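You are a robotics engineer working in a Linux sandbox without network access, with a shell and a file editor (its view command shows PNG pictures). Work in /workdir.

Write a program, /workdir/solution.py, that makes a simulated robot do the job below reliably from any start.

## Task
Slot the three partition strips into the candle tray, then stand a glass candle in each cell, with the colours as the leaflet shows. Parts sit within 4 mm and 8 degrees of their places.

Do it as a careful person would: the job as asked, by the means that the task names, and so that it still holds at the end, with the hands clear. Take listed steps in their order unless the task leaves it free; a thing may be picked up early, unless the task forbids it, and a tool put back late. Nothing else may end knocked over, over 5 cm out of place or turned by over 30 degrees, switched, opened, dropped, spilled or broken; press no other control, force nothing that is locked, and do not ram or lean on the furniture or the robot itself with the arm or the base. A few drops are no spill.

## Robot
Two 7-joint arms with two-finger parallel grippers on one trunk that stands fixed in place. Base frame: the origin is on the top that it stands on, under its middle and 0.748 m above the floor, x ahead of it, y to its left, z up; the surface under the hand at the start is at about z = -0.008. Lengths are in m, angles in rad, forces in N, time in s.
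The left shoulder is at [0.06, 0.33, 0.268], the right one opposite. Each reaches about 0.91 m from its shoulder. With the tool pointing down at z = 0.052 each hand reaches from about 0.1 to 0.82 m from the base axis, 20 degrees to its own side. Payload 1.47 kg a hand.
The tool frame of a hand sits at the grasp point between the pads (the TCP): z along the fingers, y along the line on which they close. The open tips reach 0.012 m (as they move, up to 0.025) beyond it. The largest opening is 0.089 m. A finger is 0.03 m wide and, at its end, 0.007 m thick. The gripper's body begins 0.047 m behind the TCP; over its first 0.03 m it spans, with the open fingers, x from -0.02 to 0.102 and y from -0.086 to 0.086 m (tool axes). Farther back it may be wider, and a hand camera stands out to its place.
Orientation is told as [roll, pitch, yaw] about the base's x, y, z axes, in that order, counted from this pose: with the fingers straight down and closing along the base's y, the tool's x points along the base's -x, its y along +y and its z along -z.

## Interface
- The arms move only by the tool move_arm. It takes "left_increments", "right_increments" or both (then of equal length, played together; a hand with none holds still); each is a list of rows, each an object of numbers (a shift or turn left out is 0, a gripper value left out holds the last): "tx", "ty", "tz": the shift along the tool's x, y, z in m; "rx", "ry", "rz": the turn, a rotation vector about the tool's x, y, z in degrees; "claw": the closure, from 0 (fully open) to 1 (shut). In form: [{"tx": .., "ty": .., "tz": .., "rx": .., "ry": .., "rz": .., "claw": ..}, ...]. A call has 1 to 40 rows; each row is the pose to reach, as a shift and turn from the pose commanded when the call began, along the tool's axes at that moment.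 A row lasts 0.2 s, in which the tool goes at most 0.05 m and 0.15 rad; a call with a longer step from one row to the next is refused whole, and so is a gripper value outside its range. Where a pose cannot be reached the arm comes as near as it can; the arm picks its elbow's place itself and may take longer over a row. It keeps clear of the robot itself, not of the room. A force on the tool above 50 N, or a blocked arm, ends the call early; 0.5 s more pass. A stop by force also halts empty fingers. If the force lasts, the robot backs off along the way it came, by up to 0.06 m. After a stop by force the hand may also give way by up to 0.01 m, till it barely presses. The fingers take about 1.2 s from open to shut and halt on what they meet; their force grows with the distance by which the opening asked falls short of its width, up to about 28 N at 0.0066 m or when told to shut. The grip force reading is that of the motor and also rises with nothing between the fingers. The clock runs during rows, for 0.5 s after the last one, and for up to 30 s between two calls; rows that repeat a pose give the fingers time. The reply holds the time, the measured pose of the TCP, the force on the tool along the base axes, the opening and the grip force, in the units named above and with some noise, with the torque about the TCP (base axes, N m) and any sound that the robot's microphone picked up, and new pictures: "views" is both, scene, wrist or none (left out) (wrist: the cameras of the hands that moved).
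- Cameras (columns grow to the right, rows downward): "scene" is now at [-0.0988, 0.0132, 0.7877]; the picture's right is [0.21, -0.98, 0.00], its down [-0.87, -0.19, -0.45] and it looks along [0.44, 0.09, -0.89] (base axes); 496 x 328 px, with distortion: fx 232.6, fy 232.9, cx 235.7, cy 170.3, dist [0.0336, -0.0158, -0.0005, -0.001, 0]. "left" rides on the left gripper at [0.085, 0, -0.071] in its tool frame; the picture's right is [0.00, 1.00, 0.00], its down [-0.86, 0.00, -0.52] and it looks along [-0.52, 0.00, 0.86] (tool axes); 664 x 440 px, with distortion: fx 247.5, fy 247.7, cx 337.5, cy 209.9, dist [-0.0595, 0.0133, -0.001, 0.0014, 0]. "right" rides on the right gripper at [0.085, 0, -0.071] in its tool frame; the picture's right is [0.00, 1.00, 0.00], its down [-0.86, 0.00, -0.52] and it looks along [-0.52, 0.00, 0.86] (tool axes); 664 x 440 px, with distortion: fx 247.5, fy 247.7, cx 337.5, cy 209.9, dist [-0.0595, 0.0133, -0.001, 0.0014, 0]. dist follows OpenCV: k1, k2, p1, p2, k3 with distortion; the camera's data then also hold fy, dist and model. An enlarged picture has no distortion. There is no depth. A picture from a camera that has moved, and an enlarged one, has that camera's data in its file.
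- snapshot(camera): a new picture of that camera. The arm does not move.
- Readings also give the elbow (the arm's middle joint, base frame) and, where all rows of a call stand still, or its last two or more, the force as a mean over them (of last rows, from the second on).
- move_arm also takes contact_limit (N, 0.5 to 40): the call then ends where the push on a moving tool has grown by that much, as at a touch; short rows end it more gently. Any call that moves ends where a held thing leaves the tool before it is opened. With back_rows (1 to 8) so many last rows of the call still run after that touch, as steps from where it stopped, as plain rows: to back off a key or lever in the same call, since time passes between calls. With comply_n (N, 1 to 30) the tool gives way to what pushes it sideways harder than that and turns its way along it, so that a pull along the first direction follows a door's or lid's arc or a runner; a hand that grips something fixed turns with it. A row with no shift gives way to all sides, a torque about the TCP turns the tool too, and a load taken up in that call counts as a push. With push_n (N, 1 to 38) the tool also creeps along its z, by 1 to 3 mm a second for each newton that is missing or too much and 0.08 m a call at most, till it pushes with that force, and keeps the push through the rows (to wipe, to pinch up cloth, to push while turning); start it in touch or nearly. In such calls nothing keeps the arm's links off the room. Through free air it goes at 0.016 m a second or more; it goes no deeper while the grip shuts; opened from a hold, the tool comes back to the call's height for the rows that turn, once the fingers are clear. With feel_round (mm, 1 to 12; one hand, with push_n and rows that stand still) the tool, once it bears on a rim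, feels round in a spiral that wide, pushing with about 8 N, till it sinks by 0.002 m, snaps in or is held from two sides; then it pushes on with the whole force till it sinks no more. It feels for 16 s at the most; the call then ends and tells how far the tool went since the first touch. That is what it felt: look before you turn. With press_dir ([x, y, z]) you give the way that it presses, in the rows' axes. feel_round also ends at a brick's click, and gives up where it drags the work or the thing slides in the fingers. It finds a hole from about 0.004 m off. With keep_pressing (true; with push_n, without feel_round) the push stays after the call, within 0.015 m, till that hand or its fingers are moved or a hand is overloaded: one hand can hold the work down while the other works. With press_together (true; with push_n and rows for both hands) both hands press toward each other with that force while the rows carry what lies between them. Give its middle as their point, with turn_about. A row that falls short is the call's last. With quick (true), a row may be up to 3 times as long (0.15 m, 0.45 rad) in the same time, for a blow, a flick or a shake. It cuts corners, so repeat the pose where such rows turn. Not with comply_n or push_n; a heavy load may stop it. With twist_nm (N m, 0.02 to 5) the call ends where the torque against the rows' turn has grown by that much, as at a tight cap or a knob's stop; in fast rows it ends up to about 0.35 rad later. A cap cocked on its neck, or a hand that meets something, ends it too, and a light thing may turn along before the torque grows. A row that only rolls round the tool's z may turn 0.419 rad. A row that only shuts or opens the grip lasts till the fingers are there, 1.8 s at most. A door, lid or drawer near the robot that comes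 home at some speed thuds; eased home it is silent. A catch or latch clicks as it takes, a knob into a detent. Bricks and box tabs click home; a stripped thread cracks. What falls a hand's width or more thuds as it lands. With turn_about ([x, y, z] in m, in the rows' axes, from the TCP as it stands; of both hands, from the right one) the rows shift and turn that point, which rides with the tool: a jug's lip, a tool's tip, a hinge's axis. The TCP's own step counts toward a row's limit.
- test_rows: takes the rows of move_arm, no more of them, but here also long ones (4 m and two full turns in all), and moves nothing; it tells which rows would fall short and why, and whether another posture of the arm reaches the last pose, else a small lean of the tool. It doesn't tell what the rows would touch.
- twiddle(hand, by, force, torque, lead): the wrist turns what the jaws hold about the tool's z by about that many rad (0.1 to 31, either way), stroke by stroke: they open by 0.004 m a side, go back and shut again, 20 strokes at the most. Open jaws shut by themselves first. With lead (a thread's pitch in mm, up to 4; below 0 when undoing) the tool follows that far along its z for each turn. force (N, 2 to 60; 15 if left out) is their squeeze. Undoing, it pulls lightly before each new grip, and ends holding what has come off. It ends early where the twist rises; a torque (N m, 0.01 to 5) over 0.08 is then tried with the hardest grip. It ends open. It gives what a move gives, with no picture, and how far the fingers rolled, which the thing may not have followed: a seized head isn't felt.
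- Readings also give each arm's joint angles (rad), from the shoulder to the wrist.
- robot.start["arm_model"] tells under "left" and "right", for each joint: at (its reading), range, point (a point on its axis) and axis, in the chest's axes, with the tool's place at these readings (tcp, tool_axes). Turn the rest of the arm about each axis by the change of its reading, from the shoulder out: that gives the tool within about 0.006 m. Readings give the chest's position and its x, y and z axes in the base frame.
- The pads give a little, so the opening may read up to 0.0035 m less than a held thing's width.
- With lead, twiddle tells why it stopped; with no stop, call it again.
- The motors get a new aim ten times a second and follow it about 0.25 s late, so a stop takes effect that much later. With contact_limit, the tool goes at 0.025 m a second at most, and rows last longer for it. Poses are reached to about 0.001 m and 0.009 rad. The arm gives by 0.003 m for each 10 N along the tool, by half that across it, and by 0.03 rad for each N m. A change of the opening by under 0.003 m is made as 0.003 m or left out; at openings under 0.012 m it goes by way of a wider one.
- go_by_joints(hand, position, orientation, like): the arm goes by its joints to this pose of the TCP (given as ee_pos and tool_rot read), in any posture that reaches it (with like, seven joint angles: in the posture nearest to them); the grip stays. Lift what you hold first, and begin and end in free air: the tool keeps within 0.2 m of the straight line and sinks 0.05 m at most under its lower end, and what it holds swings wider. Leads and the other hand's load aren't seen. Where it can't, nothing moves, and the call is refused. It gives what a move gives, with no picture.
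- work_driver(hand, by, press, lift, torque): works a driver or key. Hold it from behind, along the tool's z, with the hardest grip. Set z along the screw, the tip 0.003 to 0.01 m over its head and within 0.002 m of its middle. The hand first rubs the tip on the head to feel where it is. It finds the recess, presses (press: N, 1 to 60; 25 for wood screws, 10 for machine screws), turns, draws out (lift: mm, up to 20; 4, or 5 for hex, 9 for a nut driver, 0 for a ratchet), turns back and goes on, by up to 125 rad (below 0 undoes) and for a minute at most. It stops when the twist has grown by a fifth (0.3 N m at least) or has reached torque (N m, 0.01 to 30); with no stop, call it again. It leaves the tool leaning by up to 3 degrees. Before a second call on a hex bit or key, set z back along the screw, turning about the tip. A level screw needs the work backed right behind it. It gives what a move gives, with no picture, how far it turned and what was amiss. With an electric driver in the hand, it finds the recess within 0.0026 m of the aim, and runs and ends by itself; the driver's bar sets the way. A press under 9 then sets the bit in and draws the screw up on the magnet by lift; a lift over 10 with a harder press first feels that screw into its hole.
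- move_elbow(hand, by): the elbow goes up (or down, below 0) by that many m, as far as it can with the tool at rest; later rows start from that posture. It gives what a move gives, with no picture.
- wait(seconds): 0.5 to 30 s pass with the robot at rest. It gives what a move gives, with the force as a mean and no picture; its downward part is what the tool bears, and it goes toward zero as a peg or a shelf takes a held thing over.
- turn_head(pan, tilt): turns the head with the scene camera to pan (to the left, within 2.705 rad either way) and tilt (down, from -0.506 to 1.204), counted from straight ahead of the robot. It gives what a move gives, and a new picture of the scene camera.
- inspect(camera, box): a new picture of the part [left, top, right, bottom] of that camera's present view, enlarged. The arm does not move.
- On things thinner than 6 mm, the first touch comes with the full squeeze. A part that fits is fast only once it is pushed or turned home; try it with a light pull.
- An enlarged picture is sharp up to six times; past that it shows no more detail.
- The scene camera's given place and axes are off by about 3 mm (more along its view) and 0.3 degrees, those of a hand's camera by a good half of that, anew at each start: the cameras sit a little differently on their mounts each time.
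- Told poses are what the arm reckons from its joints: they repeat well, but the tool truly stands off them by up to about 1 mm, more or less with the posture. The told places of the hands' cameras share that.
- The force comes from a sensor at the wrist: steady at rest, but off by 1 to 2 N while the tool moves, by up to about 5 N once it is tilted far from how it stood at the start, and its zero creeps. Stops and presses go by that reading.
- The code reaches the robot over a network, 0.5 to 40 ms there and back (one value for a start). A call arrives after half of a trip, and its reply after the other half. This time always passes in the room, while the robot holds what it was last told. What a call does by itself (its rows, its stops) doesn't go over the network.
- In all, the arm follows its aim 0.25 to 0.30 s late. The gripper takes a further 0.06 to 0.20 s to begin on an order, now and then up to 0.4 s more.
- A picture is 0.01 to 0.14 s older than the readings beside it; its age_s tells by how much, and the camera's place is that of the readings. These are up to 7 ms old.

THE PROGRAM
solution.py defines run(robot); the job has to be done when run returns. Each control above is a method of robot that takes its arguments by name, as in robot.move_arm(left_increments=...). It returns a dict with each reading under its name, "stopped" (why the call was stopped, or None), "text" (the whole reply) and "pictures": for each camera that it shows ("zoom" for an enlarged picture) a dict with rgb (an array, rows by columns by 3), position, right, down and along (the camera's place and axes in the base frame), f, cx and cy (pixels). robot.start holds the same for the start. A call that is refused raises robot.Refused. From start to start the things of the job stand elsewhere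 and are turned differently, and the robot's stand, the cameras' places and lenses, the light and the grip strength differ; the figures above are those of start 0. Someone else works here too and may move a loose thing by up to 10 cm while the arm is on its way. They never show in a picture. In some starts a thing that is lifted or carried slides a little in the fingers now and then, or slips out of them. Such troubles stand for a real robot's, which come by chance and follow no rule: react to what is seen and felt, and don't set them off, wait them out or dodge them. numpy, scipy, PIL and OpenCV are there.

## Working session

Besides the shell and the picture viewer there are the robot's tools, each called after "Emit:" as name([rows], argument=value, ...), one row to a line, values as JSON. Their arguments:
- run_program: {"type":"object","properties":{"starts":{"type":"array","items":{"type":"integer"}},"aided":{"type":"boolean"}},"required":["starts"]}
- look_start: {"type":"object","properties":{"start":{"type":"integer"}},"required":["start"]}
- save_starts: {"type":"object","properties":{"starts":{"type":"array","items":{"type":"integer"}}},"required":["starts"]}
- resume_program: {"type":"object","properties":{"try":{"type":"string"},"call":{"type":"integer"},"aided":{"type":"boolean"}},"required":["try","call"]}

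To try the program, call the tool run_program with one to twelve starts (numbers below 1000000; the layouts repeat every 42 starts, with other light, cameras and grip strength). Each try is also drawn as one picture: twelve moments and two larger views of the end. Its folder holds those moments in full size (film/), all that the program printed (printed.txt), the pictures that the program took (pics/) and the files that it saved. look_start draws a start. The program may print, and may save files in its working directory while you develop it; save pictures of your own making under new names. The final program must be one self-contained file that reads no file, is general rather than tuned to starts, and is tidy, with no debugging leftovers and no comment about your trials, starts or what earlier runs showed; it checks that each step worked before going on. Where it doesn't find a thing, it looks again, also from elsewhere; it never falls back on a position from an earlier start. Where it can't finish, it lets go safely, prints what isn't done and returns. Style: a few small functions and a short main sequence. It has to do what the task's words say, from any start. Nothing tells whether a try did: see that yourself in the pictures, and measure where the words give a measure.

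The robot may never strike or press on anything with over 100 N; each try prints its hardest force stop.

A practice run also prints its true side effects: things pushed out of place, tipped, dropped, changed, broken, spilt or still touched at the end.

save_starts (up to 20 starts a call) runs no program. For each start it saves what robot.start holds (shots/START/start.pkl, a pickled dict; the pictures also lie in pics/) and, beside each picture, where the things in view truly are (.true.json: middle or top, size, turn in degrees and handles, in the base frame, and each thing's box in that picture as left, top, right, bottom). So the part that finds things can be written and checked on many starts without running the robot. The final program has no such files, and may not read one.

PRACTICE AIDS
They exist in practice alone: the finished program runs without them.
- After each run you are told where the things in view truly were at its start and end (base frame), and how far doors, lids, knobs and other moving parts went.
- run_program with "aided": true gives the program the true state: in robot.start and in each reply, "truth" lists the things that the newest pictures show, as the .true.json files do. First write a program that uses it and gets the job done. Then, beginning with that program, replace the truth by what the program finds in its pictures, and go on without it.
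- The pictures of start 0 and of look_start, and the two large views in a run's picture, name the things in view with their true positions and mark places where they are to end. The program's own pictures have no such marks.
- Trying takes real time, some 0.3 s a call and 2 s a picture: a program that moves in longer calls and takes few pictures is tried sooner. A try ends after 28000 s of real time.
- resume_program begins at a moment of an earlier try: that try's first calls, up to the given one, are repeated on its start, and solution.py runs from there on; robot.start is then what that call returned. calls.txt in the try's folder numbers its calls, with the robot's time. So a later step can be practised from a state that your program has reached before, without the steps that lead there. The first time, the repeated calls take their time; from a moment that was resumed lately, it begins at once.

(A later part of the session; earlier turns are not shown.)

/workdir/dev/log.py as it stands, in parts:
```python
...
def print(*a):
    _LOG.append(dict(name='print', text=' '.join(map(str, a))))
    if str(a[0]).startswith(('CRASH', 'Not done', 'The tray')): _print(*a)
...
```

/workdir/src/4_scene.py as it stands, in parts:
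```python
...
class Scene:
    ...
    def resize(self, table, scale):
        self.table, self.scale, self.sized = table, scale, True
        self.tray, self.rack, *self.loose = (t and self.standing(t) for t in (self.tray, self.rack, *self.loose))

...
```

Emit:
run_program(starts=[116,117,118,120,121,122,123,124,125,126,127,128], aided=false)

```text
start 116: the program ran to its end; ended at 528 s after 365 calls; force stops 0; side effects: none; picture: runs/036_start116/film.png
truly, at the start (base frame, m): candle tray middle [0.211, 0.083, 0.019], turned 164.0 degrees; long partition strip middle [0.291, 0.283, 0.029], turned -93.0 degrees; short partition strip middle [0.21, 0.288, 0.029], turned -93.0 degrees; short partition strip middle [0.25, 0.286, 0.029], turned -93.0 degrees; glass candle middle [0.187, -0.2, 0.034], turned -155.0 degrees; glass candle middle [0.345, -0.08, 0.034], turned -32.0 degrees; glass candle middle [0.437, -0.242, 0.034], turned -16.0 degrees; glass candle middle [0.329, -0.219, 0.034], turned 42.0 degrees; glass candle middle [0.102, -0.202, 0.034], turned 37.0 degrees; glass candle middle [0.187, -0.113, 0.034], turned 176.0 degrees; leaflet middle [0.577, 0.088, 0.139], turned -80.0 degrees; partition strip carton middle [0.647, -0.474, 0.072], turned -89.0 degrees
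truly, at the end (base frame, m): candle tray middle [0.215, 0.081, 0.019], turned 164.0 degrees; long partition strip middle [0.216, 0.081, 0.027], turned 164.0 degrees; short partition strip middle [0.242, 0.073, 0.027], turned -106.0 degrees; short partition strip middle [0.189, 0.088, 0.027], turned -106.0 degrees; glass candle middle [0.169, 0.123, 0.038], turned -162.0 degrees; glass candle middle [0.207, 0.054, 0.038], turned -33.0 degrees; glass candle middle [0.154, 0.07, 0.038], turned -167.0 degrees; glass candle middle [0.276, 0.092, 0.038], turned 21.0 degrees; glass candle middle [0.223, 0.107, 0.038], turned 161.0 degrees; glass candle middle [0.26, 0.038, 0.038], turned -110.0 degrees; partition strip carton middle [0.647, -0.474, 0.072], turned -89.0 degrees
Trying again: blue candle at (1, 0.5) it is not in the fingers
Trying again: yellow candle at (0, -0.5) the yellow candle isn't seen where it was
The tray is packed.

start 117: the program ran to its end; ended at 505 s after 325 calls; force stops 0; side effects: none; picture: runs/036_start117/film.png
truly, at the start (base frame, m): candle tray middle [0.157, 0.036, 0.009], turned -99.0 degrees; long partition strip middle [0.303, 0.368, 0.019], turned -91.0 degrees; short partition strip middle [0.225, 0.37, 0.019], turned -91.0 degrees; short partition strip middle [0.264, 0.369, 0.019], turned -91.0 degrees; glass candle middle [0.126, -0.159, 0.024], turned 163.0 degrees; glass candle middle [0.226, 0.243, 0.024], turned -112.0 degrees; glass candle middle [0.314, 0.016, 0.024], turned 74.0 degrees; glass candle middle [0.307, -0.126, 0.024], turned 148.0 degrees; glass candle middle [0.303, -0.253, 0.024], turned 14.0 degrees; glass candle middle [0.435, -0.101, 0.024], turned -90.0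 degrees; leaflet middle [0.585, 0.164, 0.116], turned -82.0 degrees; partition strip carton middle [0.688, -0.376, 0.064], turned -87.0 degrees
truly, at the end (base frame, m): candle tray middle [0.157, 0.034, 0.009], turned -99.0 degrees; long partition strip middle [0.157, 0.034, 0.017], turned 81.0 degrees; short partition strip middle [0.161, 0.06, 0.017], turned -9.0 degrees; short partition strip middle [0.153, 0.008, 0.017], turned 171.0 degrees; glass candle middle [0.122, -0.015, 0.028], turned 102.0 degrees; glass candle middle [0.131, 0.039, 0.028], turned -136.0 degrees; glass candle middle [0.138, 0.091, 0.028], turned 65.0 degrees; glass candle middle [0.175, -0.023, 0.028], turned -132.0 degrees; glass candle middle [0.183, 0.029, 0.028], turned 62.0 degrees; glass candle middle [0.191, 0.083, 0.028], turned -110.0 degrees; partition strip carton middle [0.688, -0.376, 0.064], turned -87.0 degrees
The tray is packed.

start 118: the program ran to its end; ended at 463 s after 323 calls; force stops 0; side effects: none; picture: runs/036_start118/film.png
truly, at the start (base frame, m): candle tray middle [0.193, -0.124, 0.012], turned -102.0 degrees; long partition strip middle [0.28, 0.098, 0.022], turned -87.0 degrees; short partition strip middle [0.204, 0.094, 0.022], turned -87.0 degrees; short partition strip middle [0.242, 0.096, 0.022], turned -87.0 degrees; glass candle middle [0.184, -0.33, 0.027], turned -160.0 degrees; glass candle middle [0.364, -0.195, 0.027], turned -140.0 degrees; glass candle middle [0.535, -0.444, 0.027], turned -94.0 degrees; glass candle middle [0.36, -0.389, 0.027], turned 66.0 degrees; glass candle middle [0.352, -0.477, 0.027], turned 134.0 degrees; leaflet middle [0.531, -0.064, 0.131], turned -87.0 degrees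; partition strip carton middle [0.717, -0.617, 0.066], turned -83.0 degrees
truly, at the end (base frame, m): candle tray middle [0.193, -0.124, 0.012], turned -103.0 degrees; long partition strip middle [0.193, -0.124, 0.02], turned -103.0 degrees; short partition strip middle [0.199, -0.099, 0.02], turned -13.0 degrees; short partition strip middle [0.188, -0.149, 0.02], turned -13.0 degrees; glass candle middle [0.156, -0.17, 0.03], turned 157.0 degrees; glass candle middle [0.168, -0.119, 0.03], turned -168.0 degrees; glass candle middle [0.207, -0.181, 0.03], turned 179.0 degrees; glass candle middle [0.179, -0.067, 0.03], turned 143.0 degrees; glass candle middle [0.219, -0.13, 0.03], turned 166.0 degrees; glass candle middle [0.231, -0.079, 0.03], turned -79.0 degrees; partition strip carton middle [0.717, -0.617, 0.066], turned -83.0 degrees
Trying again: short strip at (0.5, 0) it is not in the fingers
The tray is packed.

start 120: the program ran to its end; ended at 552 s after 348 calls; force stops 0; side effects: none; picture: runs/036_start120/film.png
truly, at the start (base frame, m): candle tray middle [0.151, -0.151, 0.019], turned -95.0 degrees; long partition strip middle [0.223, 0.072, 0.03], turned -85.0 degrees; short partition strip middle [0.14, 0.065, 0.03], turned -85.0 degrees; short partition strip middle [0.182, 0.069, 0.03], turned -85.0 degrees; glass candle middle [0.18, -0.377, 0.035], turned 79.0 degrees; glass candle middle [-0.04, -0.119, 0.035], turned -167.0 degrees; glass candle middle [0.287, -0.458, 0.035], turned -31.0 degrees; glass candle middle [0.298, -0.356, 0.035], turned -10.0 degrees; glass candle middle [0.342, -0.262, 0.035], turned -163.0 degrees; glass candle middle [0.322, -0.117, 0.035], turned -101.0 degrees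; leaflet middle [0.526, -0.077, 0.131], turned -76.0 degrees; partition strip carton middle [0.682, -0.626, 0.068], turned -81.0 degrees
truly, at the end (base frame, m): candle tray middle [0.15, -0.15, 0.019], turned -95.0 degrees; long partition strip middle [0.151, -0.15, 0.028], turned -95.0 degrees; short partition strip middle [0.148, -0.178, 0.028], turned -5.0 degrees; short partition strip middle [0.153, -0.121, 0.028], turned -5.0 degrees; glass candle middle [0.184, -0.095, 0.039], turned 89.0 degrees; glass candle middle [0.179, -0.153, 0.039], turned 68.0 degrees; glass candle middle [0.127, -0.089, 0.039], turned 69.0 degrees; glass candle middle [0.174, -0.211, 0.039], turned 45.0 degrees; glass candle middle [0.121, -0.146, 0.039], turned -154.0 degrees; glass candle middle [0.116, -0.204, 0.039], turned 28.0 degrees; partition strip carton middle [0.682, -0.626, 0.068], turned -81.0 degrees
Trying again: blue candle at (-1, -0.5) the tray isn't seen where it was
The tray is packed.

start 121: the program ran to its end; ended at 440 s after 291 calls; force stops 0; side effects: none; picture: runs/036_start121/film.png
truly, at the start (base frame, m): candle tray middle [0.191, 0.08, 0.015], turned 170.0 degrees; long partition strip middle [0.316, 0.344, 0.025], turned -94.0 degrees; short partition strip middle [0.234, 0.35, 0.025], turned -94.0 degrees; short partition strip middle [0.275, 0.347, 0.025], turned -94.0 degrees; glass candle middle [0.074, -0.197, 0.031], turned 5.0 degrees; glass candle middle [0.26, -0.078, 0.031], turned 109.0 degrees; glass candle middle [0.386, 0.08, 0.031], turned 153.0 degrees; glass candle middle [0.348, -0.092, 0.031], turned 6.0 degrees; glass candle middle [0.124, -0.077, 0.031], turned -130.0 degrees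; glass candle middle [0.326, -0.18, 0.031], turned -99.0 degrees; leaflet middle [0.577, 0.025, 0.123], turned -93.0 degrees
truly, at the end (base frame, m): candle tray middle [0.191, 0.08, 0.015], turned 170.0 degrees; long partition strip middle [0.191, 0.08, 0.023], turned 170.0 degrees; short partition strip middle [0.163, 0.085, 0.023], turned -100.0 degrees; short partition strip middle [0.219, 0.075, 0.023], turned -100.0 degrees; glass candle middle [0.14, 0.118, 0.035], turned -95.0 degrees; glass candle middle [0.185, 0.052, 0.035], turned 159.0 degrees; glass candle middle [0.252, 0.098, 0.035], turned 114.0 degrees; glass candle middle [0.129, 0.062, 0.035], turned 116.0 degrees; glass candle middle [0.195, 0.108, 0.035], turned 175.0 degrees; glass candle middle [0.242, 0.043, 0.035], turned -124.0 degrees; partition strip carton middle [0.666, -0.415, 0.06], turned -90.0 degrees
The tray is packed.

start 122: the program ran to its end; ended at 441 s after 296 calls; force stops 0; side effects: none; picture: runs/036_start122/film.png
truly, at the start (base frame, m): candle tray middle [0.354, 0.042, 0.015], turned -165.0 degrees; long partition strip middle [0.277, 0.25, 0.025], turned -87.0 degrees; short partition strip middle [0.196, 0.247, 0.025], turned -87.0 degrees; short partition strip middle [0.236, 0.249, 0.025], turned -87.0 degrees; glass candle middle [0.188, -0.077, 0.03], turned 29.0 degrees; glass candle middle [0.0, -0.097, 0.03], turned -81.0 degrees; glass candle middle [0.342, -0.235, 0.03], turned -53.0 degrees; glass candle middle [0.313, -0.117, 0.03], turned -175.0 degrees; glass candle middle [0.108, 0.045, 0.03], turned -46.0 degrees; glass candle middle [0.228, -0.359, 0.03], turned 70.0 degrees; leaflet middle [0.591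, 0.004, 0.129], turned -89.0 degrees
truly, at the end (base frame, m): candle tray middle [0.356, 0.043, 0.015], turned -165.0 degrees; long partition strip middle [0.356, 0.043, 0.023], turned -165.0 degrees; short partition strip middle [0.383, 0.05, 0.023], turned -75.0 degrees; short partition strip middle [0.329, 0.036, 0.023], turned -75.0 degrees; glass candle middle [0.295, 0.056, 0.034], turned 104.0 degrees; glass candle middle [0.363, 0.016, 0.034], turned 114.0 degrees; glass candle middle [0.309, 0.002, 0.034], turned -22.0 degrees; glass candle middle [0.403, 0.084, 0.034], turned -115.0 degrees; glass candle middle [0.349, 0.07, 0.034], turned -91.0 degrees; glass candle middle [0.418, 0.031, 0.034], turned 99.0 degrees; partition strip carton middle [0.711, -0.465, 0.066], turned -83.0 degrees
Trying again: yellow candle at (0, 0.5) the yellow candle isn't seen where it was
The tray is packed.

start 123: the program ran to its end; ended at 417 s after 282 calls; force stops 0; side effects: none; picture: runs/036_start123/film.png
truly, at the start (base frame, m): candle tray middle [0.293, -0.012, 0.017], turned -37.0 degrees; long partition strip middle [0.299, 0.267, 0.027], turned -90.0 degrees; short partition strip middle [0.219, 0.267, 0.027], turned -90.0 degrees; short partition strip middle [0.259, 0.267, 0.027], turned -90.0 degrees; glass candle middle [0.316, -0.167, 0.032], turned -82.0 degrees; glass candle middle [0.395, 0.164, 0.032], turned 1.0 degrees; glass candle middle [0.321, -0.297, 0.032], turned 115.0 degrees; glass candle middle [0.121, -0.212, 0.032], turned -117.0 degrees; glass candle middle [0.29, 0.134, 0.032], turned -7.0 degrees; glass candle middle [0.186, -0.294, 0.032], turned -80.0 degrees; leaflet middle [0.574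, 0.057, 0.14], turned -94.0 degrees
truly, at the end (base frame, m): candle tray middle [0.293, -0.011, 0.017], turned -37.0 degrees; long partition strip middle [0.294, -0.011, 0.025], turned 143.0 degrees; short partition strip middle [0.272, 0.006, 0.025], turned -127.0 degrees; short partition strip middle [0.315, -0.027, 0.025], turned -127.0 degrees; glass candle middle [0.321, -0.065, 0.036], turned -104.0 degrees; glass candle middle [0.277, -0.032, 0.036], turned -66.0 degrees; glass candle middle [0.233, 0.0, 0.036], turned -102.0 degrees; glass candle middle [0.353, -0.022, 0.036], turned -170.0 degrees; glass candle middle [0.309, 0.012, 0.036], turned 1.0 degrees; glass candle middle [0.267, 0.044, 0.036], turned 2.0 degrees; partition strip carton middle [0.699, -0.468, 0.066], turned -86.0 degrees
The tray is packed.

start 124: the program ran to its end; ended at 495 s after 325 calls; force stops 0; side effects: none; picture: runs/036_start124/film.png
truly, at the start (base frame, m): candle tray middle [0.378, 0.01, 0.013], turned -156.0 degrees; long partition strip middle [0.334, 0.238, 0.023], turned -95.0 degrees; short partition strip middle [0.256, 0.244, 0.023], turned -95.0 degrees; short partition strip middle [0.295, 0.241, 0.023], turned -95.0 degrees; glass candle middle [0.151, -0.257, 0.028], turned 111.0 degrees; glass candle middle [0.191, -0.133, 0.028], turned 108.0 degrees; glass candle middle [0.049, -0.201, 0.028], turned -101.0 degrees; glass candle middle [0.386, -0.141, 0.028], turned -112.0 degrees; glass candle middle [0.245, -0.222, 0.028], turned 145.0 degrees; glass candle middle [0.133, -0.039, 0.028], turned 58.0 degrees; leaflet middle [0.617, 0.037, 0.118], turned -94.0 degrees; partition strip carton middle [0.675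, -0.526, 0.066], turned -91.0 degrees
truly, at the end (base frame, m): candle tray middle [0.375, 0.009, 0.013], turned -156.0 degrees; long partition strip middle [0.375, 0.009, 0.021], turned -156.0 degrees; short partition strip middle [0.4, 0.02, 0.021], turned -66.0 degrees; short partition strip middle [0.35, -0.002, 0.021], turned -66.0 degrees; glass candle middle [0.437, 0.006, 0.032], turned -135.0 degrees; glass candle middle [0.364, 0.033, 0.032], turned 162.0 degrees; glass candle middle [0.337, -0.038, 0.032], turned 43.0 degrees; glass candle middle [0.414, 0.055, 0.032], turned -163.0 degrees; glass candle middle [0.387, -0.016, 0.032], turned 169.0 degrees; glass candle middle [0.315, 0.011, 0.032], turned 97.0 degrees; partition strip carton middle [0.675, -0.526, 0.066], turned -91.0 degrees
The tray is packed.

start 125: the program ran to its end; ended at 492 s after 337 calls; force stops 0; side effects: none; picture: runs/036_start125/film.png
truly, at the start (base frame, m): candle tray middle [0.21, -0.012, 0.013], turned 170.0 degrees; long partition strip middle [0.305, 0.338, 0.023], turned -89.0 degrees; short partition strip middle [0.221, 0.336, 0.023], turned -89.0 degrees; short partition strip middle [0.263, 0.337, 0.023], turned -89.0 degrees; glass candle middle [0.29, -0.154, 0.029], turned 68.0 degrees; glass candle middle [0.158, 0.175, 0.029], turned -97.0 degrees; glass candle middle [0.051, -0.106, 0.029], turned -141.0 degrees; glass candle middle [0.379, 0.201, 0.029], turned -79.0 degrees; glass candle middle [0.385, 0.028, 0.029], turned 38.0 degrees; glass candle middle [0.442, -0.127, 0.029], turned -97.0 degrees; leaflet middle [0.56, 0.161, 0.118], turned -82.0 degrees
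truly, at the end (base frame, m): candle tray middle [0.211, -0.012, 0.013], turned 170.0 degrees; long partition strip middle [0.211, -0.012, 0.021], turned 170.0 degrees; short partition strip middle [0.239, -0.017, 0.021], turned -100.0 degrees; short partition strip middle [0.182, -0.006, 0.021], turned -100.0 degrees; glass candle middle [0.159, 0.027, 0.033], turned 73.0 degrees; glass candle middle [0.215, 0.017, 0.033], turned -80.0 degrees; glass candle middle [0.274, 0.007, 0.033], turned 14.0 degrees; glass candle middle [0.149, -0.029, 0.033], turned -59.0 degrees; glass candle middle [0.205, -0.04, 0.033], turned 58.0 degrees; glass candle middle [0.263, -0.05, 0.033], turned -152.0 degrees; partition strip carton middle [0.715, -0.391, 0.065], turned -85.0 degrees
Trying again: long strip at (0, 0) no such part stands ready
The tray is packed.

start 126: the program ran to its end; ended at 623 s after 404 calls; force stops 0; side effects: none; picture: runs/036_start126/film.png
truly, at the start (base frame, m): candle tray middle [0.363, 0.043, 0.011], turned -18.0 degrees; long partition strip middle [0.284, 0.325, 0.021], turned -85.0 degrees; short partition strip middle [0.204, 0.318, 0.021], turned -85.0 degrees; short partition strip middle [0.244, 0.321, 0.021], turned -85.0 degrees; glass candle middle [0.378, -0.277, 0.026], turned 82.0 degrees; glass candle middle [0.181, 0.16, 0.026], turned -79.0 degrees; glass candle middle [0.291, -0.125, 0.026], turned 12.0 degrees; glass candle middle [0.288, -0.222, 0.026], turned 142.0 degrees; glass candle middle [0.485, -0.166, 0.026], turned 146.0 degrees; glass candle middle [0.193, -0.024, 0.026], turned 144.0 degrees; leaflet middle [0.603, 0.168, 0.128], turned -85.0 degrees; partition strip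 carton middle [0.75, -0.371, 0.066], turned -81.0 degrees
truly, at the end (base frame, m): candle tray middle [0.363, 0.044, 0.011], turned -18.0 degrees; long partition strip middle [0.363, 0.044, 0.019], turned 162.0 degrees; short partition strip middle [0.336, 0.053, 0.019], turned -108.0 degrees; short partition strip middle [0.389, 0.036, 0.019], turned -108.0 degrees; glass candle middle [0.319, 0.087, 0.03], turned 169.0 degrees; glass candle middle [0.355, 0.018, 0.03], turned -112.0 degrees; glass candle middle [0.302, 0.035, 0.03], turned 114.0 degrees; glass candle middle [0.425, 0.053, 0.03], turned -100.0 degrees; glass candle middle [0.372, 0.07, 0.03], turned 46.0 degrees; glass candle middle [0.408, 0.001, 0.03], turned -144.0 degrees; partition strip carton middle [0.75, -0.371, 0.066], turned -81.0 degrees
Trying again: red candle at (-1, 0.5) the red candle isn't seen where it was
Trying again: red candle at (1, -0.5) it is not in the fingers
The tray is packed.

start 127: the program ran to its end; ended at 471 s after 303 calls; force stops 0; side effects: none; picture: runs/036_start127/film.png
truly, at the start (base frame, m): candle tray middle [0.213, 0.169, 0.014], turned -17.0 degrees; long partition strip middle [0.295, 0.393, 0.024], turned -92.0 degrees; short partition strip middle [0.215, 0.396, 0.024], turned -92.0 degrees; short partition strip middle [0.255, 0.395, 0.024], turned -92.0 degrees; glass candle middle [0.142, -0.07, 0.029], turned -2.0 degrees; glass candle middle [0.229, -0.031, 0.029], turned -163.0 degrees; glass candle middle [0.335, -0.155, 0.029], turned 36.0 degrees; glass candle middle [0.097, -0.223, 0.029], turned -22.0 degrees; glass candle middle [0.315, 0.02, 0.029], turned 167.0 degrees; glass candle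 middle [0.375, 0.128, 0.029], turned -102.0 degrees; leaflet middle [0.59, 0.167, 0.126], turned -108.0 degrees
truly, at the end (base frame, m): candle tray middle [0.214, 0.17, 0.014], turned -17.0 degrees; long partition strip middle [0.213, 0.17, 0.022], turned 163.0 degrees; short partition strip middle [0.187, 0.178, 0.022], turned -107.0 degrees; short partition strip middle [0.24, 0.161, 0.022], turned -107.0 degrees; glass candle middle [0.168, 0.213, 0.033], turned -155.0 degrees; glass candle middle [0.205, 0.143, 0.033], turned -150.0 degrees; glass candle middle [0.152, 0.16, 0.033], turned 34.0 degrees; glass candle middle [0.275, 0.18, 0.033], turned -54.0 degrees; glass candle middle [0.222, 0.197, 0.033], turned 180.0 degrees; glass candle middle [0.258, 0.127, 0.033], turned -149.0 degrees; partition strip carton middle [0.672, -0.353, 0.067], turned -88.0 degrees
The tray is packed.

start 128: the program ran to its end; ended at 419 s after 289 calls; force stops 0; side effects: none; picture: runs/036_start128/film.png
truly, at the start (base frame, m): candle tray middle [0.275, 0.057, 0.017], turned -84.0 degrees; long partition strip middle [0.288, 0.297, 0.027], turned -91.0 degrees; short partition strip middle [0.208, 0.299, 0.027], turned -91.0 degrees; short partition strip middle [0.248, 0.298, 0.027], turned -91.0 degrees; glass candle middle [0.397, 0.024, 0.032], turned 123.0 degrees; glass candle middle [0.151, -0.223, 0.032], turned -155.0 degrees; glass candle middle [0.299, -0.177, 0.032], turned -146.0 degrees; glass candle middle [0.127, -0.012, 0.032], turned 144.0 degrees; glass candle middle [0.15, -0.098, 0.032], turned 71.0 degrees; glass candle middle [0.371, 0.263, 0.032], turned -75.0 degrees; leaflet middle [0.563, 0.052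, 0.132], turned -95.0 degrees
truly, at the end (base frame, m): candle tray middle [0.275, 0.055, 0.017], turned -84.0 degrees; long partition strip middle [0.276, 0.055, 0.025], turned -84.0 degrees; short partition strip middle [0.279, 0.027, 0.025], turned -174.0 degrees; short partition strip middle [0.273, 0.082, 0.025], turned -174.0 degrees; glass candle middle [0.254, -0.004, 0.036], turned 177.0 degrees; glass candle middle [0.302, 0.057, 0.036], turned -74.0 degrees; glass candle middle [0.309, 0.002, 0.036], turned -126.0 degrees; glass candle middle [0.241, 0.106, 0.036], turned -180.0 degrees; glass candle middle [0.247, 0.052, 0.036], turned 124.0 degrees; glass candle middle [0.296, 0.112, 0.036], turned -27.0 degrees; partition strip carton middle [0.67, -0.447, 0.065], turned -87.0 degrees
Trying again: yellow candle at (0, -0.5) the yellow candle isn't seen where it was
The tray is packed.
```

```bash
cd /workdir && cat dev/ends.py && python dev/ends.py 036; ls runs/036_start116 | head -20; ls dev
```

```text
import sys,glob,cv2,numpy as np
ims=[]
for d in sorted(glob.glob(f'runs/{sys.argv[1]}_*'),key=lambda d:int(d.split('start')[1])):
    z=sorted(glob.glob(d+'/pics/*zoom.png')); p=sorted([f for f in glob.glob(d+'/pics/*.png') if 'left' in f or 'right' in f],key=lambda f:int(f.split('/')[-1].split('_')[0]))
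    if not z: continue
    a=cv2.imread(p[-1])[20:330,130:540].copy(); b=cv2.imread(z[-1]); b=cv2.resize(b,(110,int(110*b.shape[0]/b.shape[1]))); a[-b.shape[0]:,:110]=b
    cv2.putText(a,d.split('start')[1],(5,22),0,.8,(0,0,255),2); ims.append(a)
ims+=[0*ims[0]]*(-len(ims)%4); cv2.imwrite('view/a.png',np.vstack([np.hstack(ims[i:i+4]) for i in range(0,len(ims),4)]))
calls.txt
film
film.png
pics
printed.txt
solution.py
aided.py
aidedcal.py
cal.pkl
common.py
dropfits.pkl
drops.pkl
ends.py
grid.py
hues.pkl
kin.py
leaf.py
lib.py
log.py
mkres.py
mkset.py
mont.py
ov.py
p1_arms.py
p2_things.py
p3_plan.py
r14.pkl
r18.pkl
racklooks.pkl
rep.py
res.py
sdrops.pkl
sh.py
stripfits.pkl
sub.py
surveys.pkl
t1.py
t10.py
t11.py
t12.py
t13.py
t14.py
t15.py
t16.py
t17.py
t18.py
t19.py
t2.py
t20.py
t21.py
t22.py
t23.py
t24.py
t25.py
t26.py
t27.py
t3.py
t30.py
t31.py
t32.py
t33.py
t34.py
t35.py
t36.py
t37.py
t38.py
t39.py
t4.py
t40.py
t41.py
t42.py
t43.py
t44.py
t45.py
t46.py
t47.py
t48.py
t49.py
t5.py
t6.py
t7.py
t8.py
t9.py
t_cal.py
t_col.py
t_disc.py
t_f2.py
t_fing.py
t_fing2.py
t_loc.py
t_plan.py
t_rack.py
t_show.py
tr.py
v0.py
v1.py
wax.pkl
x1.py
x2.py
x3.py
x4.py
x5.py
x6.py
x7.py
xlib.py
zero.py
```

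View /workdir/view/a.png

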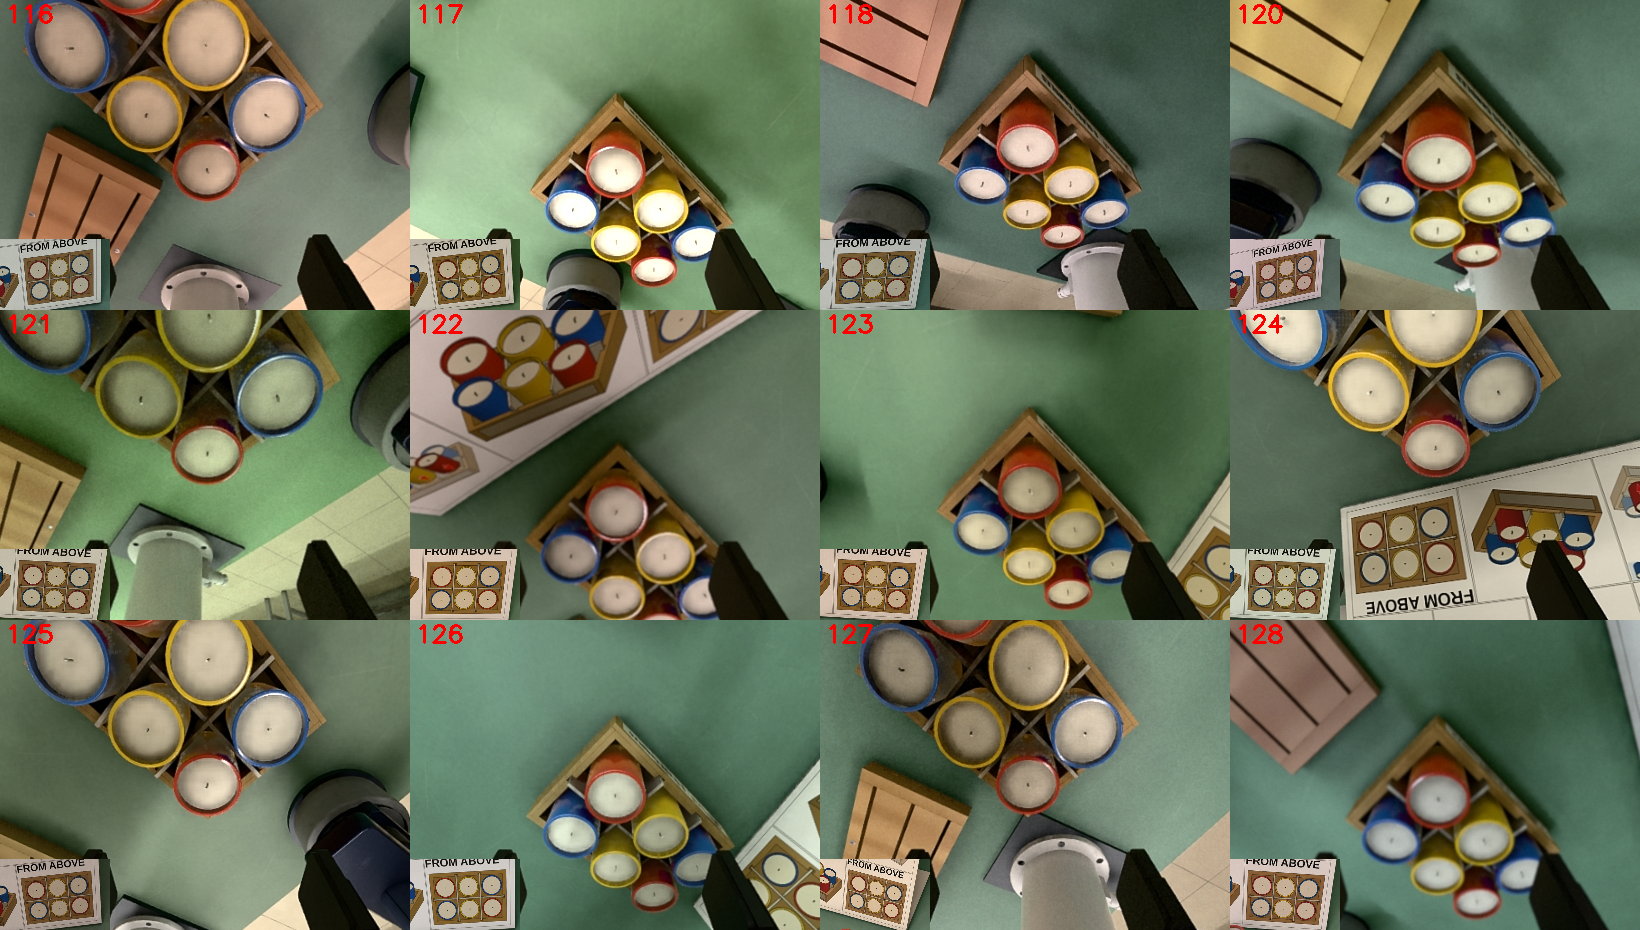

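```bash
cd /workdir && cat > /tmp/m.py <<'E'
import numpy as np
D={
116:([.215,.081,.019,164],[[.216,.081,.027,164],[.242,.073,.027,-106],[.189,.088,.027,-106]],[[.169,.123],[.207,.054],[.154,.07],[.276,.092],[.223,.107],[.26,.038]]),
117:([.157,.034,.009,-99],[[.157,.034,.017,81],[.161,.06,.017,-9],[.153,.008,.017,171]],[[.122,-.015],[.131,.039],[.138,.091],[.175,-.023],[.183,.029],[.191,.083]]),
118:([.193,-.124,.012,-103],[[.193,-.124,.02,-103],[.199,-.099,.02,-13],[.188,-.149,.02,-13]],[[.156,-.17],[.168,-.119],[.207,-.181],[.179,-.067],[.219,-.13],[.231,-.079]]),
120:([.15,-.15,.019,-95],[[.151,-.15,.028,-95],[.148,-.178,.028,-5],[.153,-.121,.028,-5]],[[.184,-.095],[.179,-.153],[.127,-.089],[.174,-.211],[.121,-.146],[.116,-.204]]),
121:([.191,.08,.015,170],[[.191,.08,.023,170],[.163,.085,.023,-100],[.219,.075,.023,-100]],[[.14,.118],[.185,.052],[.252,.098],[.129,.062],[.195,.108],[.242,.043]]),
122:([.356,.043,.015,-165],[[.356,.043,.023,-165],[.383,.05,.023,-75],[.329,.036,.023,-75]],[[.295,.056],[.363,.016],[.309,.002],[.403,.084],[.349,.07],[.418,.031]]),
123:([.293,-.011,.017,-37],[[.294,-.011,.025,143],[.272,.006,.025,-127],[.315,-.027,.025,-127]],[[.321,-.065],[.277,-.032],[.233,0],[.353,-.022],[.309,.012],[.267,.044]]),
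124:([.375,.009,.013,-156],[[.375,.009,.021,-156],[.4,.02,.021,-66],[.35,-.002,.021,-66]],[[.437,.006],[.364,.033],[.337,-.038],[.414,.055],[.387,-.016],[.315,.011]]),
125:([.211,-.012,.013,170],[[.211,-.012,.021,170],[.239,-.017,.021,-100],[.182,-.006,.021,-100]],[[.159,.027],[.215,.017],[.274,.007],[.149,-.029],[.205,-.04],[.263,-.05]]),
126:([.363,.044,.011,-18],[[.363,.044,.019,162],[.336,.053,.019,-108],[.389,.036,.019,-108]],[[.319,.087],[.355,.018],[.302,.035],[.425,.053],[.372,.07],[.408,.001]]),
127:([.214,.17,.014,-17],[[.213,.17,.022,163],[.187,.178,.022,-107],[.24,.161,.022,-107]],[[.168,.213],[.205,.143],[.152,.16],[.275,.18],[.222,.197],[.258,.127]]),
128:([.275,.055,.017,-84],[[.276,.055,.025,-84],[.279,.027,.025,-174],[.273,.082,.025,-174]],[[.254,-.004],[.302,.057],[.309,.002],[.241,.106],[.247,.052],[.296,.112]]),
}
for k,(t,s,c) in D.items():
    a=np.radians(t[3]);R=np.array([[np.cos(a),np.sin(a)],[-np.sin(a),np.cos(a)]])
    S=(np.array(s)[:,:2]-t[:2])@R.T*1e3;C=(np.array(c)-t[:2])@R.T*1e3
    p=(abs(S[1,0]-S[2,0])+np.mean(np.sort(abs(C[:,0]))[2:]))/2
    es=[np.hypot(*S[0])]+[np.hypot(abs(q[0])-p/2,q[1]) for q in S[1:]]
    ec=[np.hypot(q[0]-round(q[0]/p)*p,abs(q[1])-p/2) for q in C]
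    print(k,'pitch %.1f strips %.1f mm, %d deg; candles %.1f mm; cells %d'%(p,max(es),max(abs((q[3]-t[3]+45)%90-45) for q in s),max(ec),len({(round(q[0]/p),q[1]>0) for q in C})))
E
python /tmp/m.py; cmp solution.py runs/036_start116/solution.py && echo "solution.py = the one run"; grep -i -n -E "thud|left the|leaves|slip|stopp" runs/036_start{116,118,126}/calls.txt | grep -v -i "touch\|contact" | head -20
```

```text
116 pitch 55.3 strips 1.0 mm, 0 deg; candles 1.3 mm; cells 6
117 pitch 53.1 strips 0.3 mm, 0 deg; candles 1.2 mm; cells 6
118 pitch 51.9 strips 0.9 mm, 0 deg; candles 1.3 mm; cells 6
120 pitch 57.6 strips 1.0 mm, 0 deg; candles 1.5 mm; cells 6
121 pitch 57.0 strips 0.1 mm, 0 deg; candles 1.1 mm; cells 6
122 pitch 55.9 strips 0.2 mm, 0 deg; candles 0.9 mm; cells 6
123 pitch 54.3 strips 1.0 mm, 0 deg; candles 1.4 mm; cells 6
124 pitch 54.5 strips 0.1 mm, 0 deg; candles 1.1 mm; cells 6
125 pitch 58.1 strips 1.0 mm, 0 deg; candles 1.5 mm; cells 6
126 pitch 55.7 strips 0.8 mm, 0 deg; candles 0.9 mm; cells 6
127 pitch 55.7 strips 1.1 mm, 0 deg; candles 1.1 mm; cells 6
128 pitch 55.4 strips 1.2 mm, 0 deg; candles 1.3 mm; cells 6
solution.py = the one run
```

View /workdir/runs/036_start126/film.png

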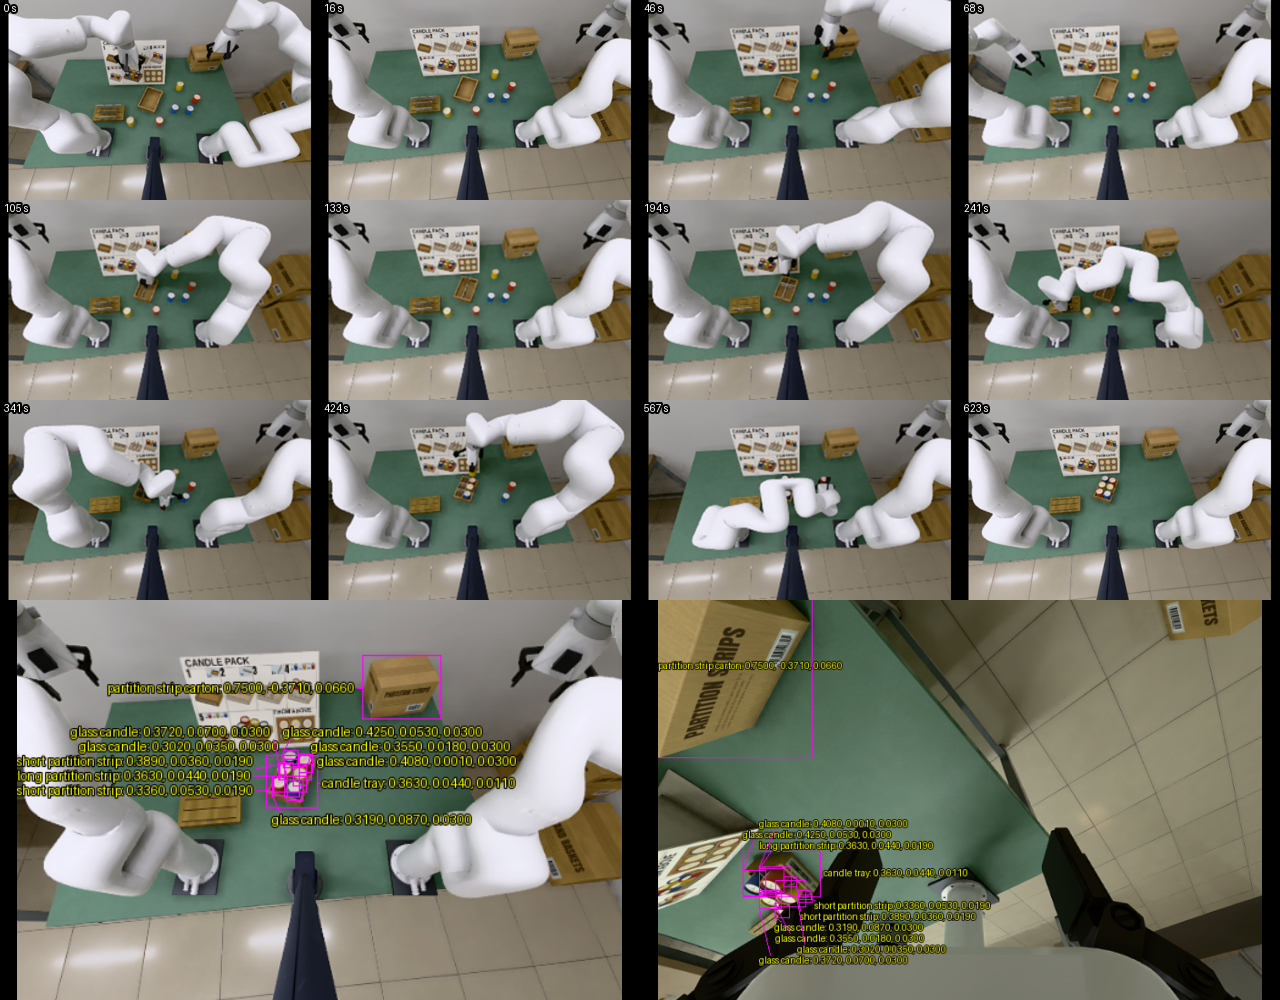

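View /workdir/runs/036_start116/film.png

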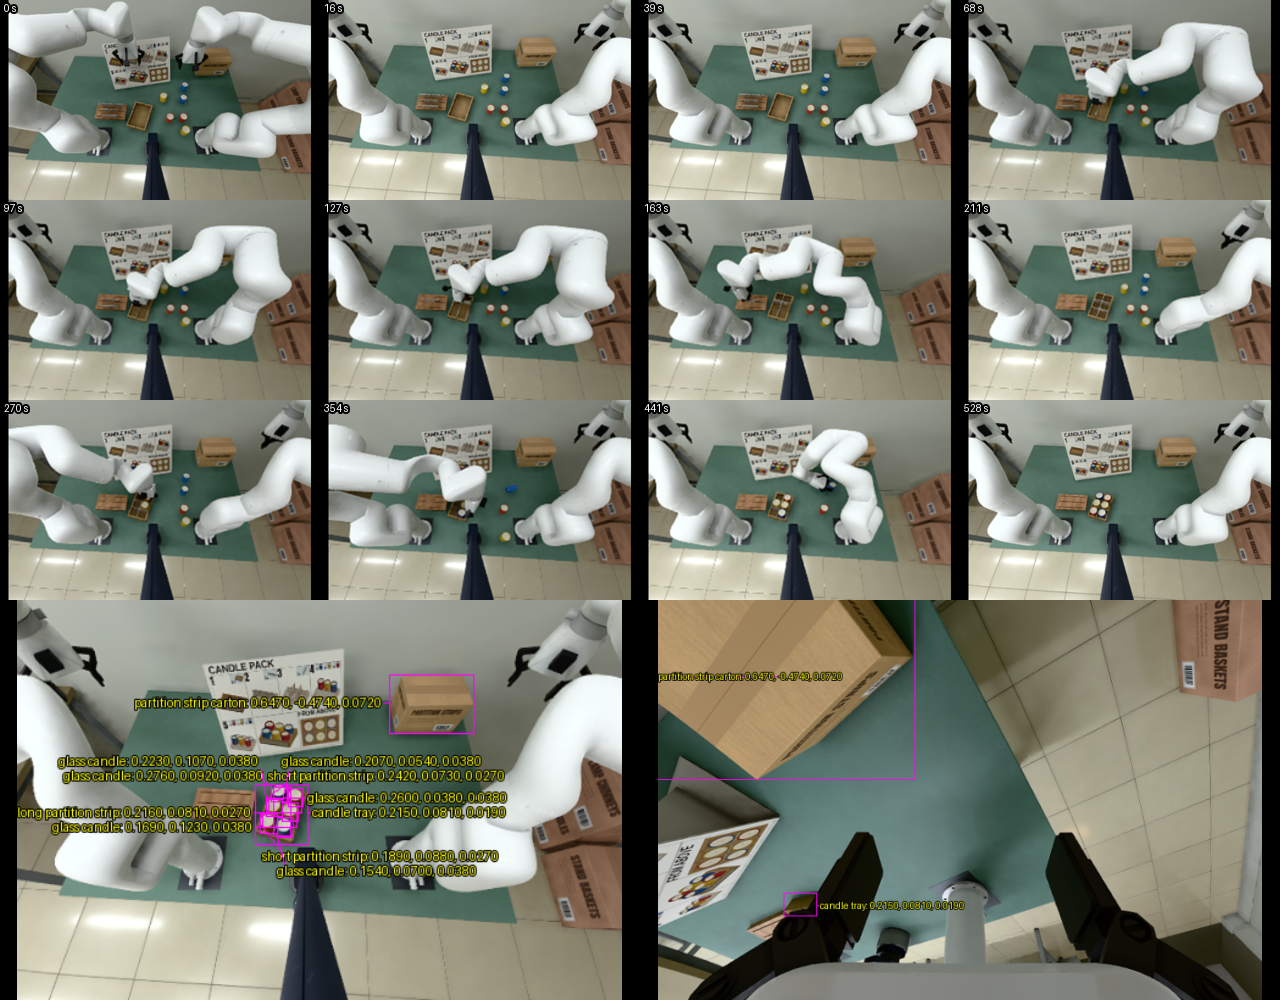

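View /workdir/runs/036_start118/film.png

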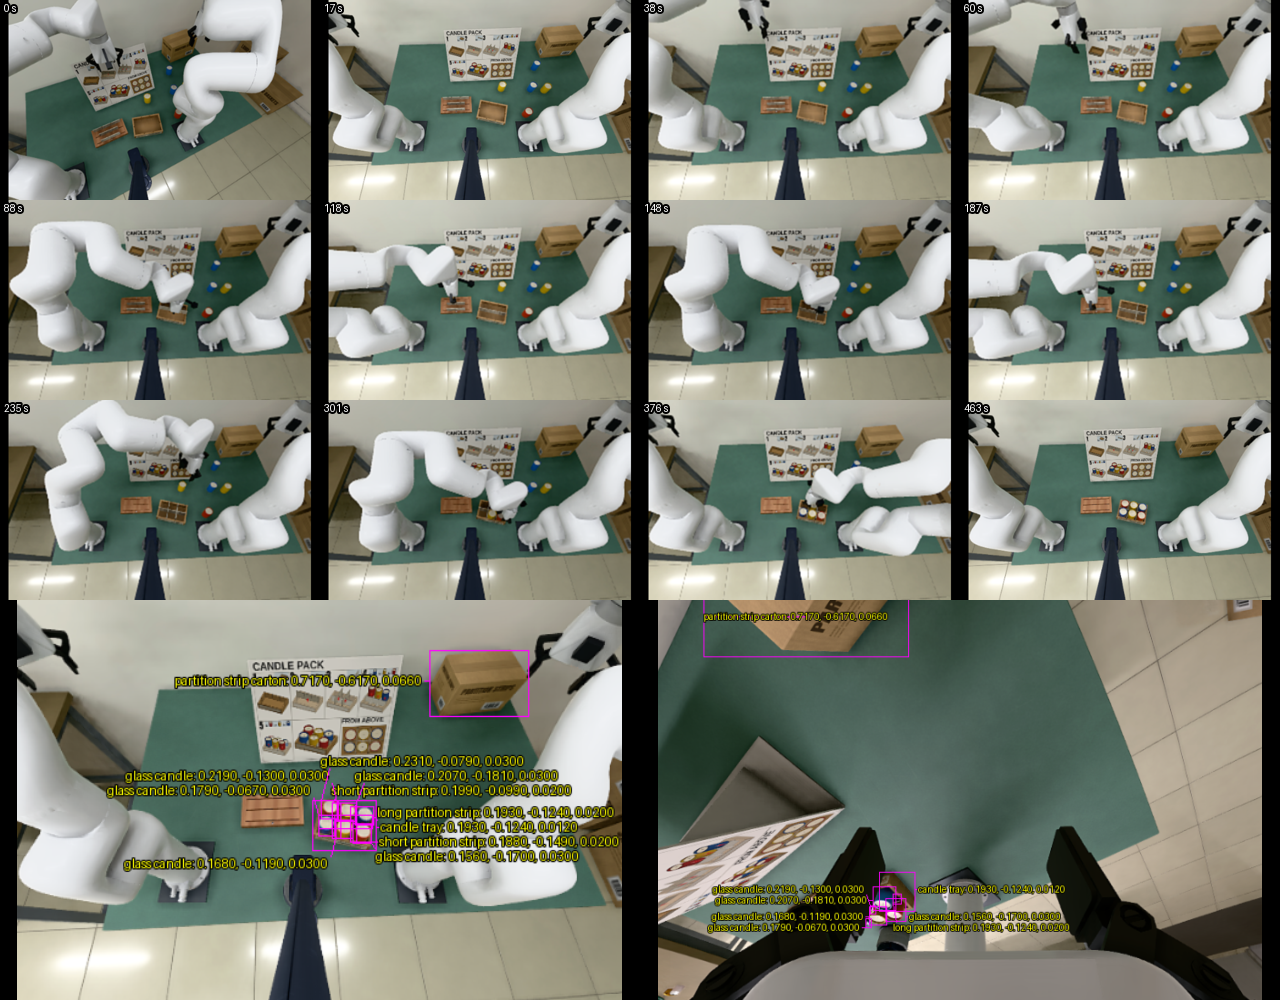

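```bash
cd /workdir && python - <<'E'
import glob,cv2,numpy as np
n=lambda f:int(f.split('/')[-1].split('_')[0])
rows=[]
p=sorted([f for f in glob.glob('runs/036_start126/pics/*.png')],key=n); print(len(p))
q=sorted([f for f in glob.glob('runs/036_start118/pics/*.png') if 'left' in f or 'right' in f],key=n); print(len(q))
ims=[]
for f in p[-24:]+q[12:30]:
    a=cv2.resize(cv2.imread(f),(280,186)); cv2.putText(a,f.split('start')[1][:3]+' '+f.split('/')[-1][:-4],(3,15),0,.5,(0,0,255),2); ims.append(a)
cv2.imwrite('view/a.png',np.vstack([np.hstack(ims[i:i+6]) for i in range(0,len(ims),6)]))
E
```

```text
74
61
```

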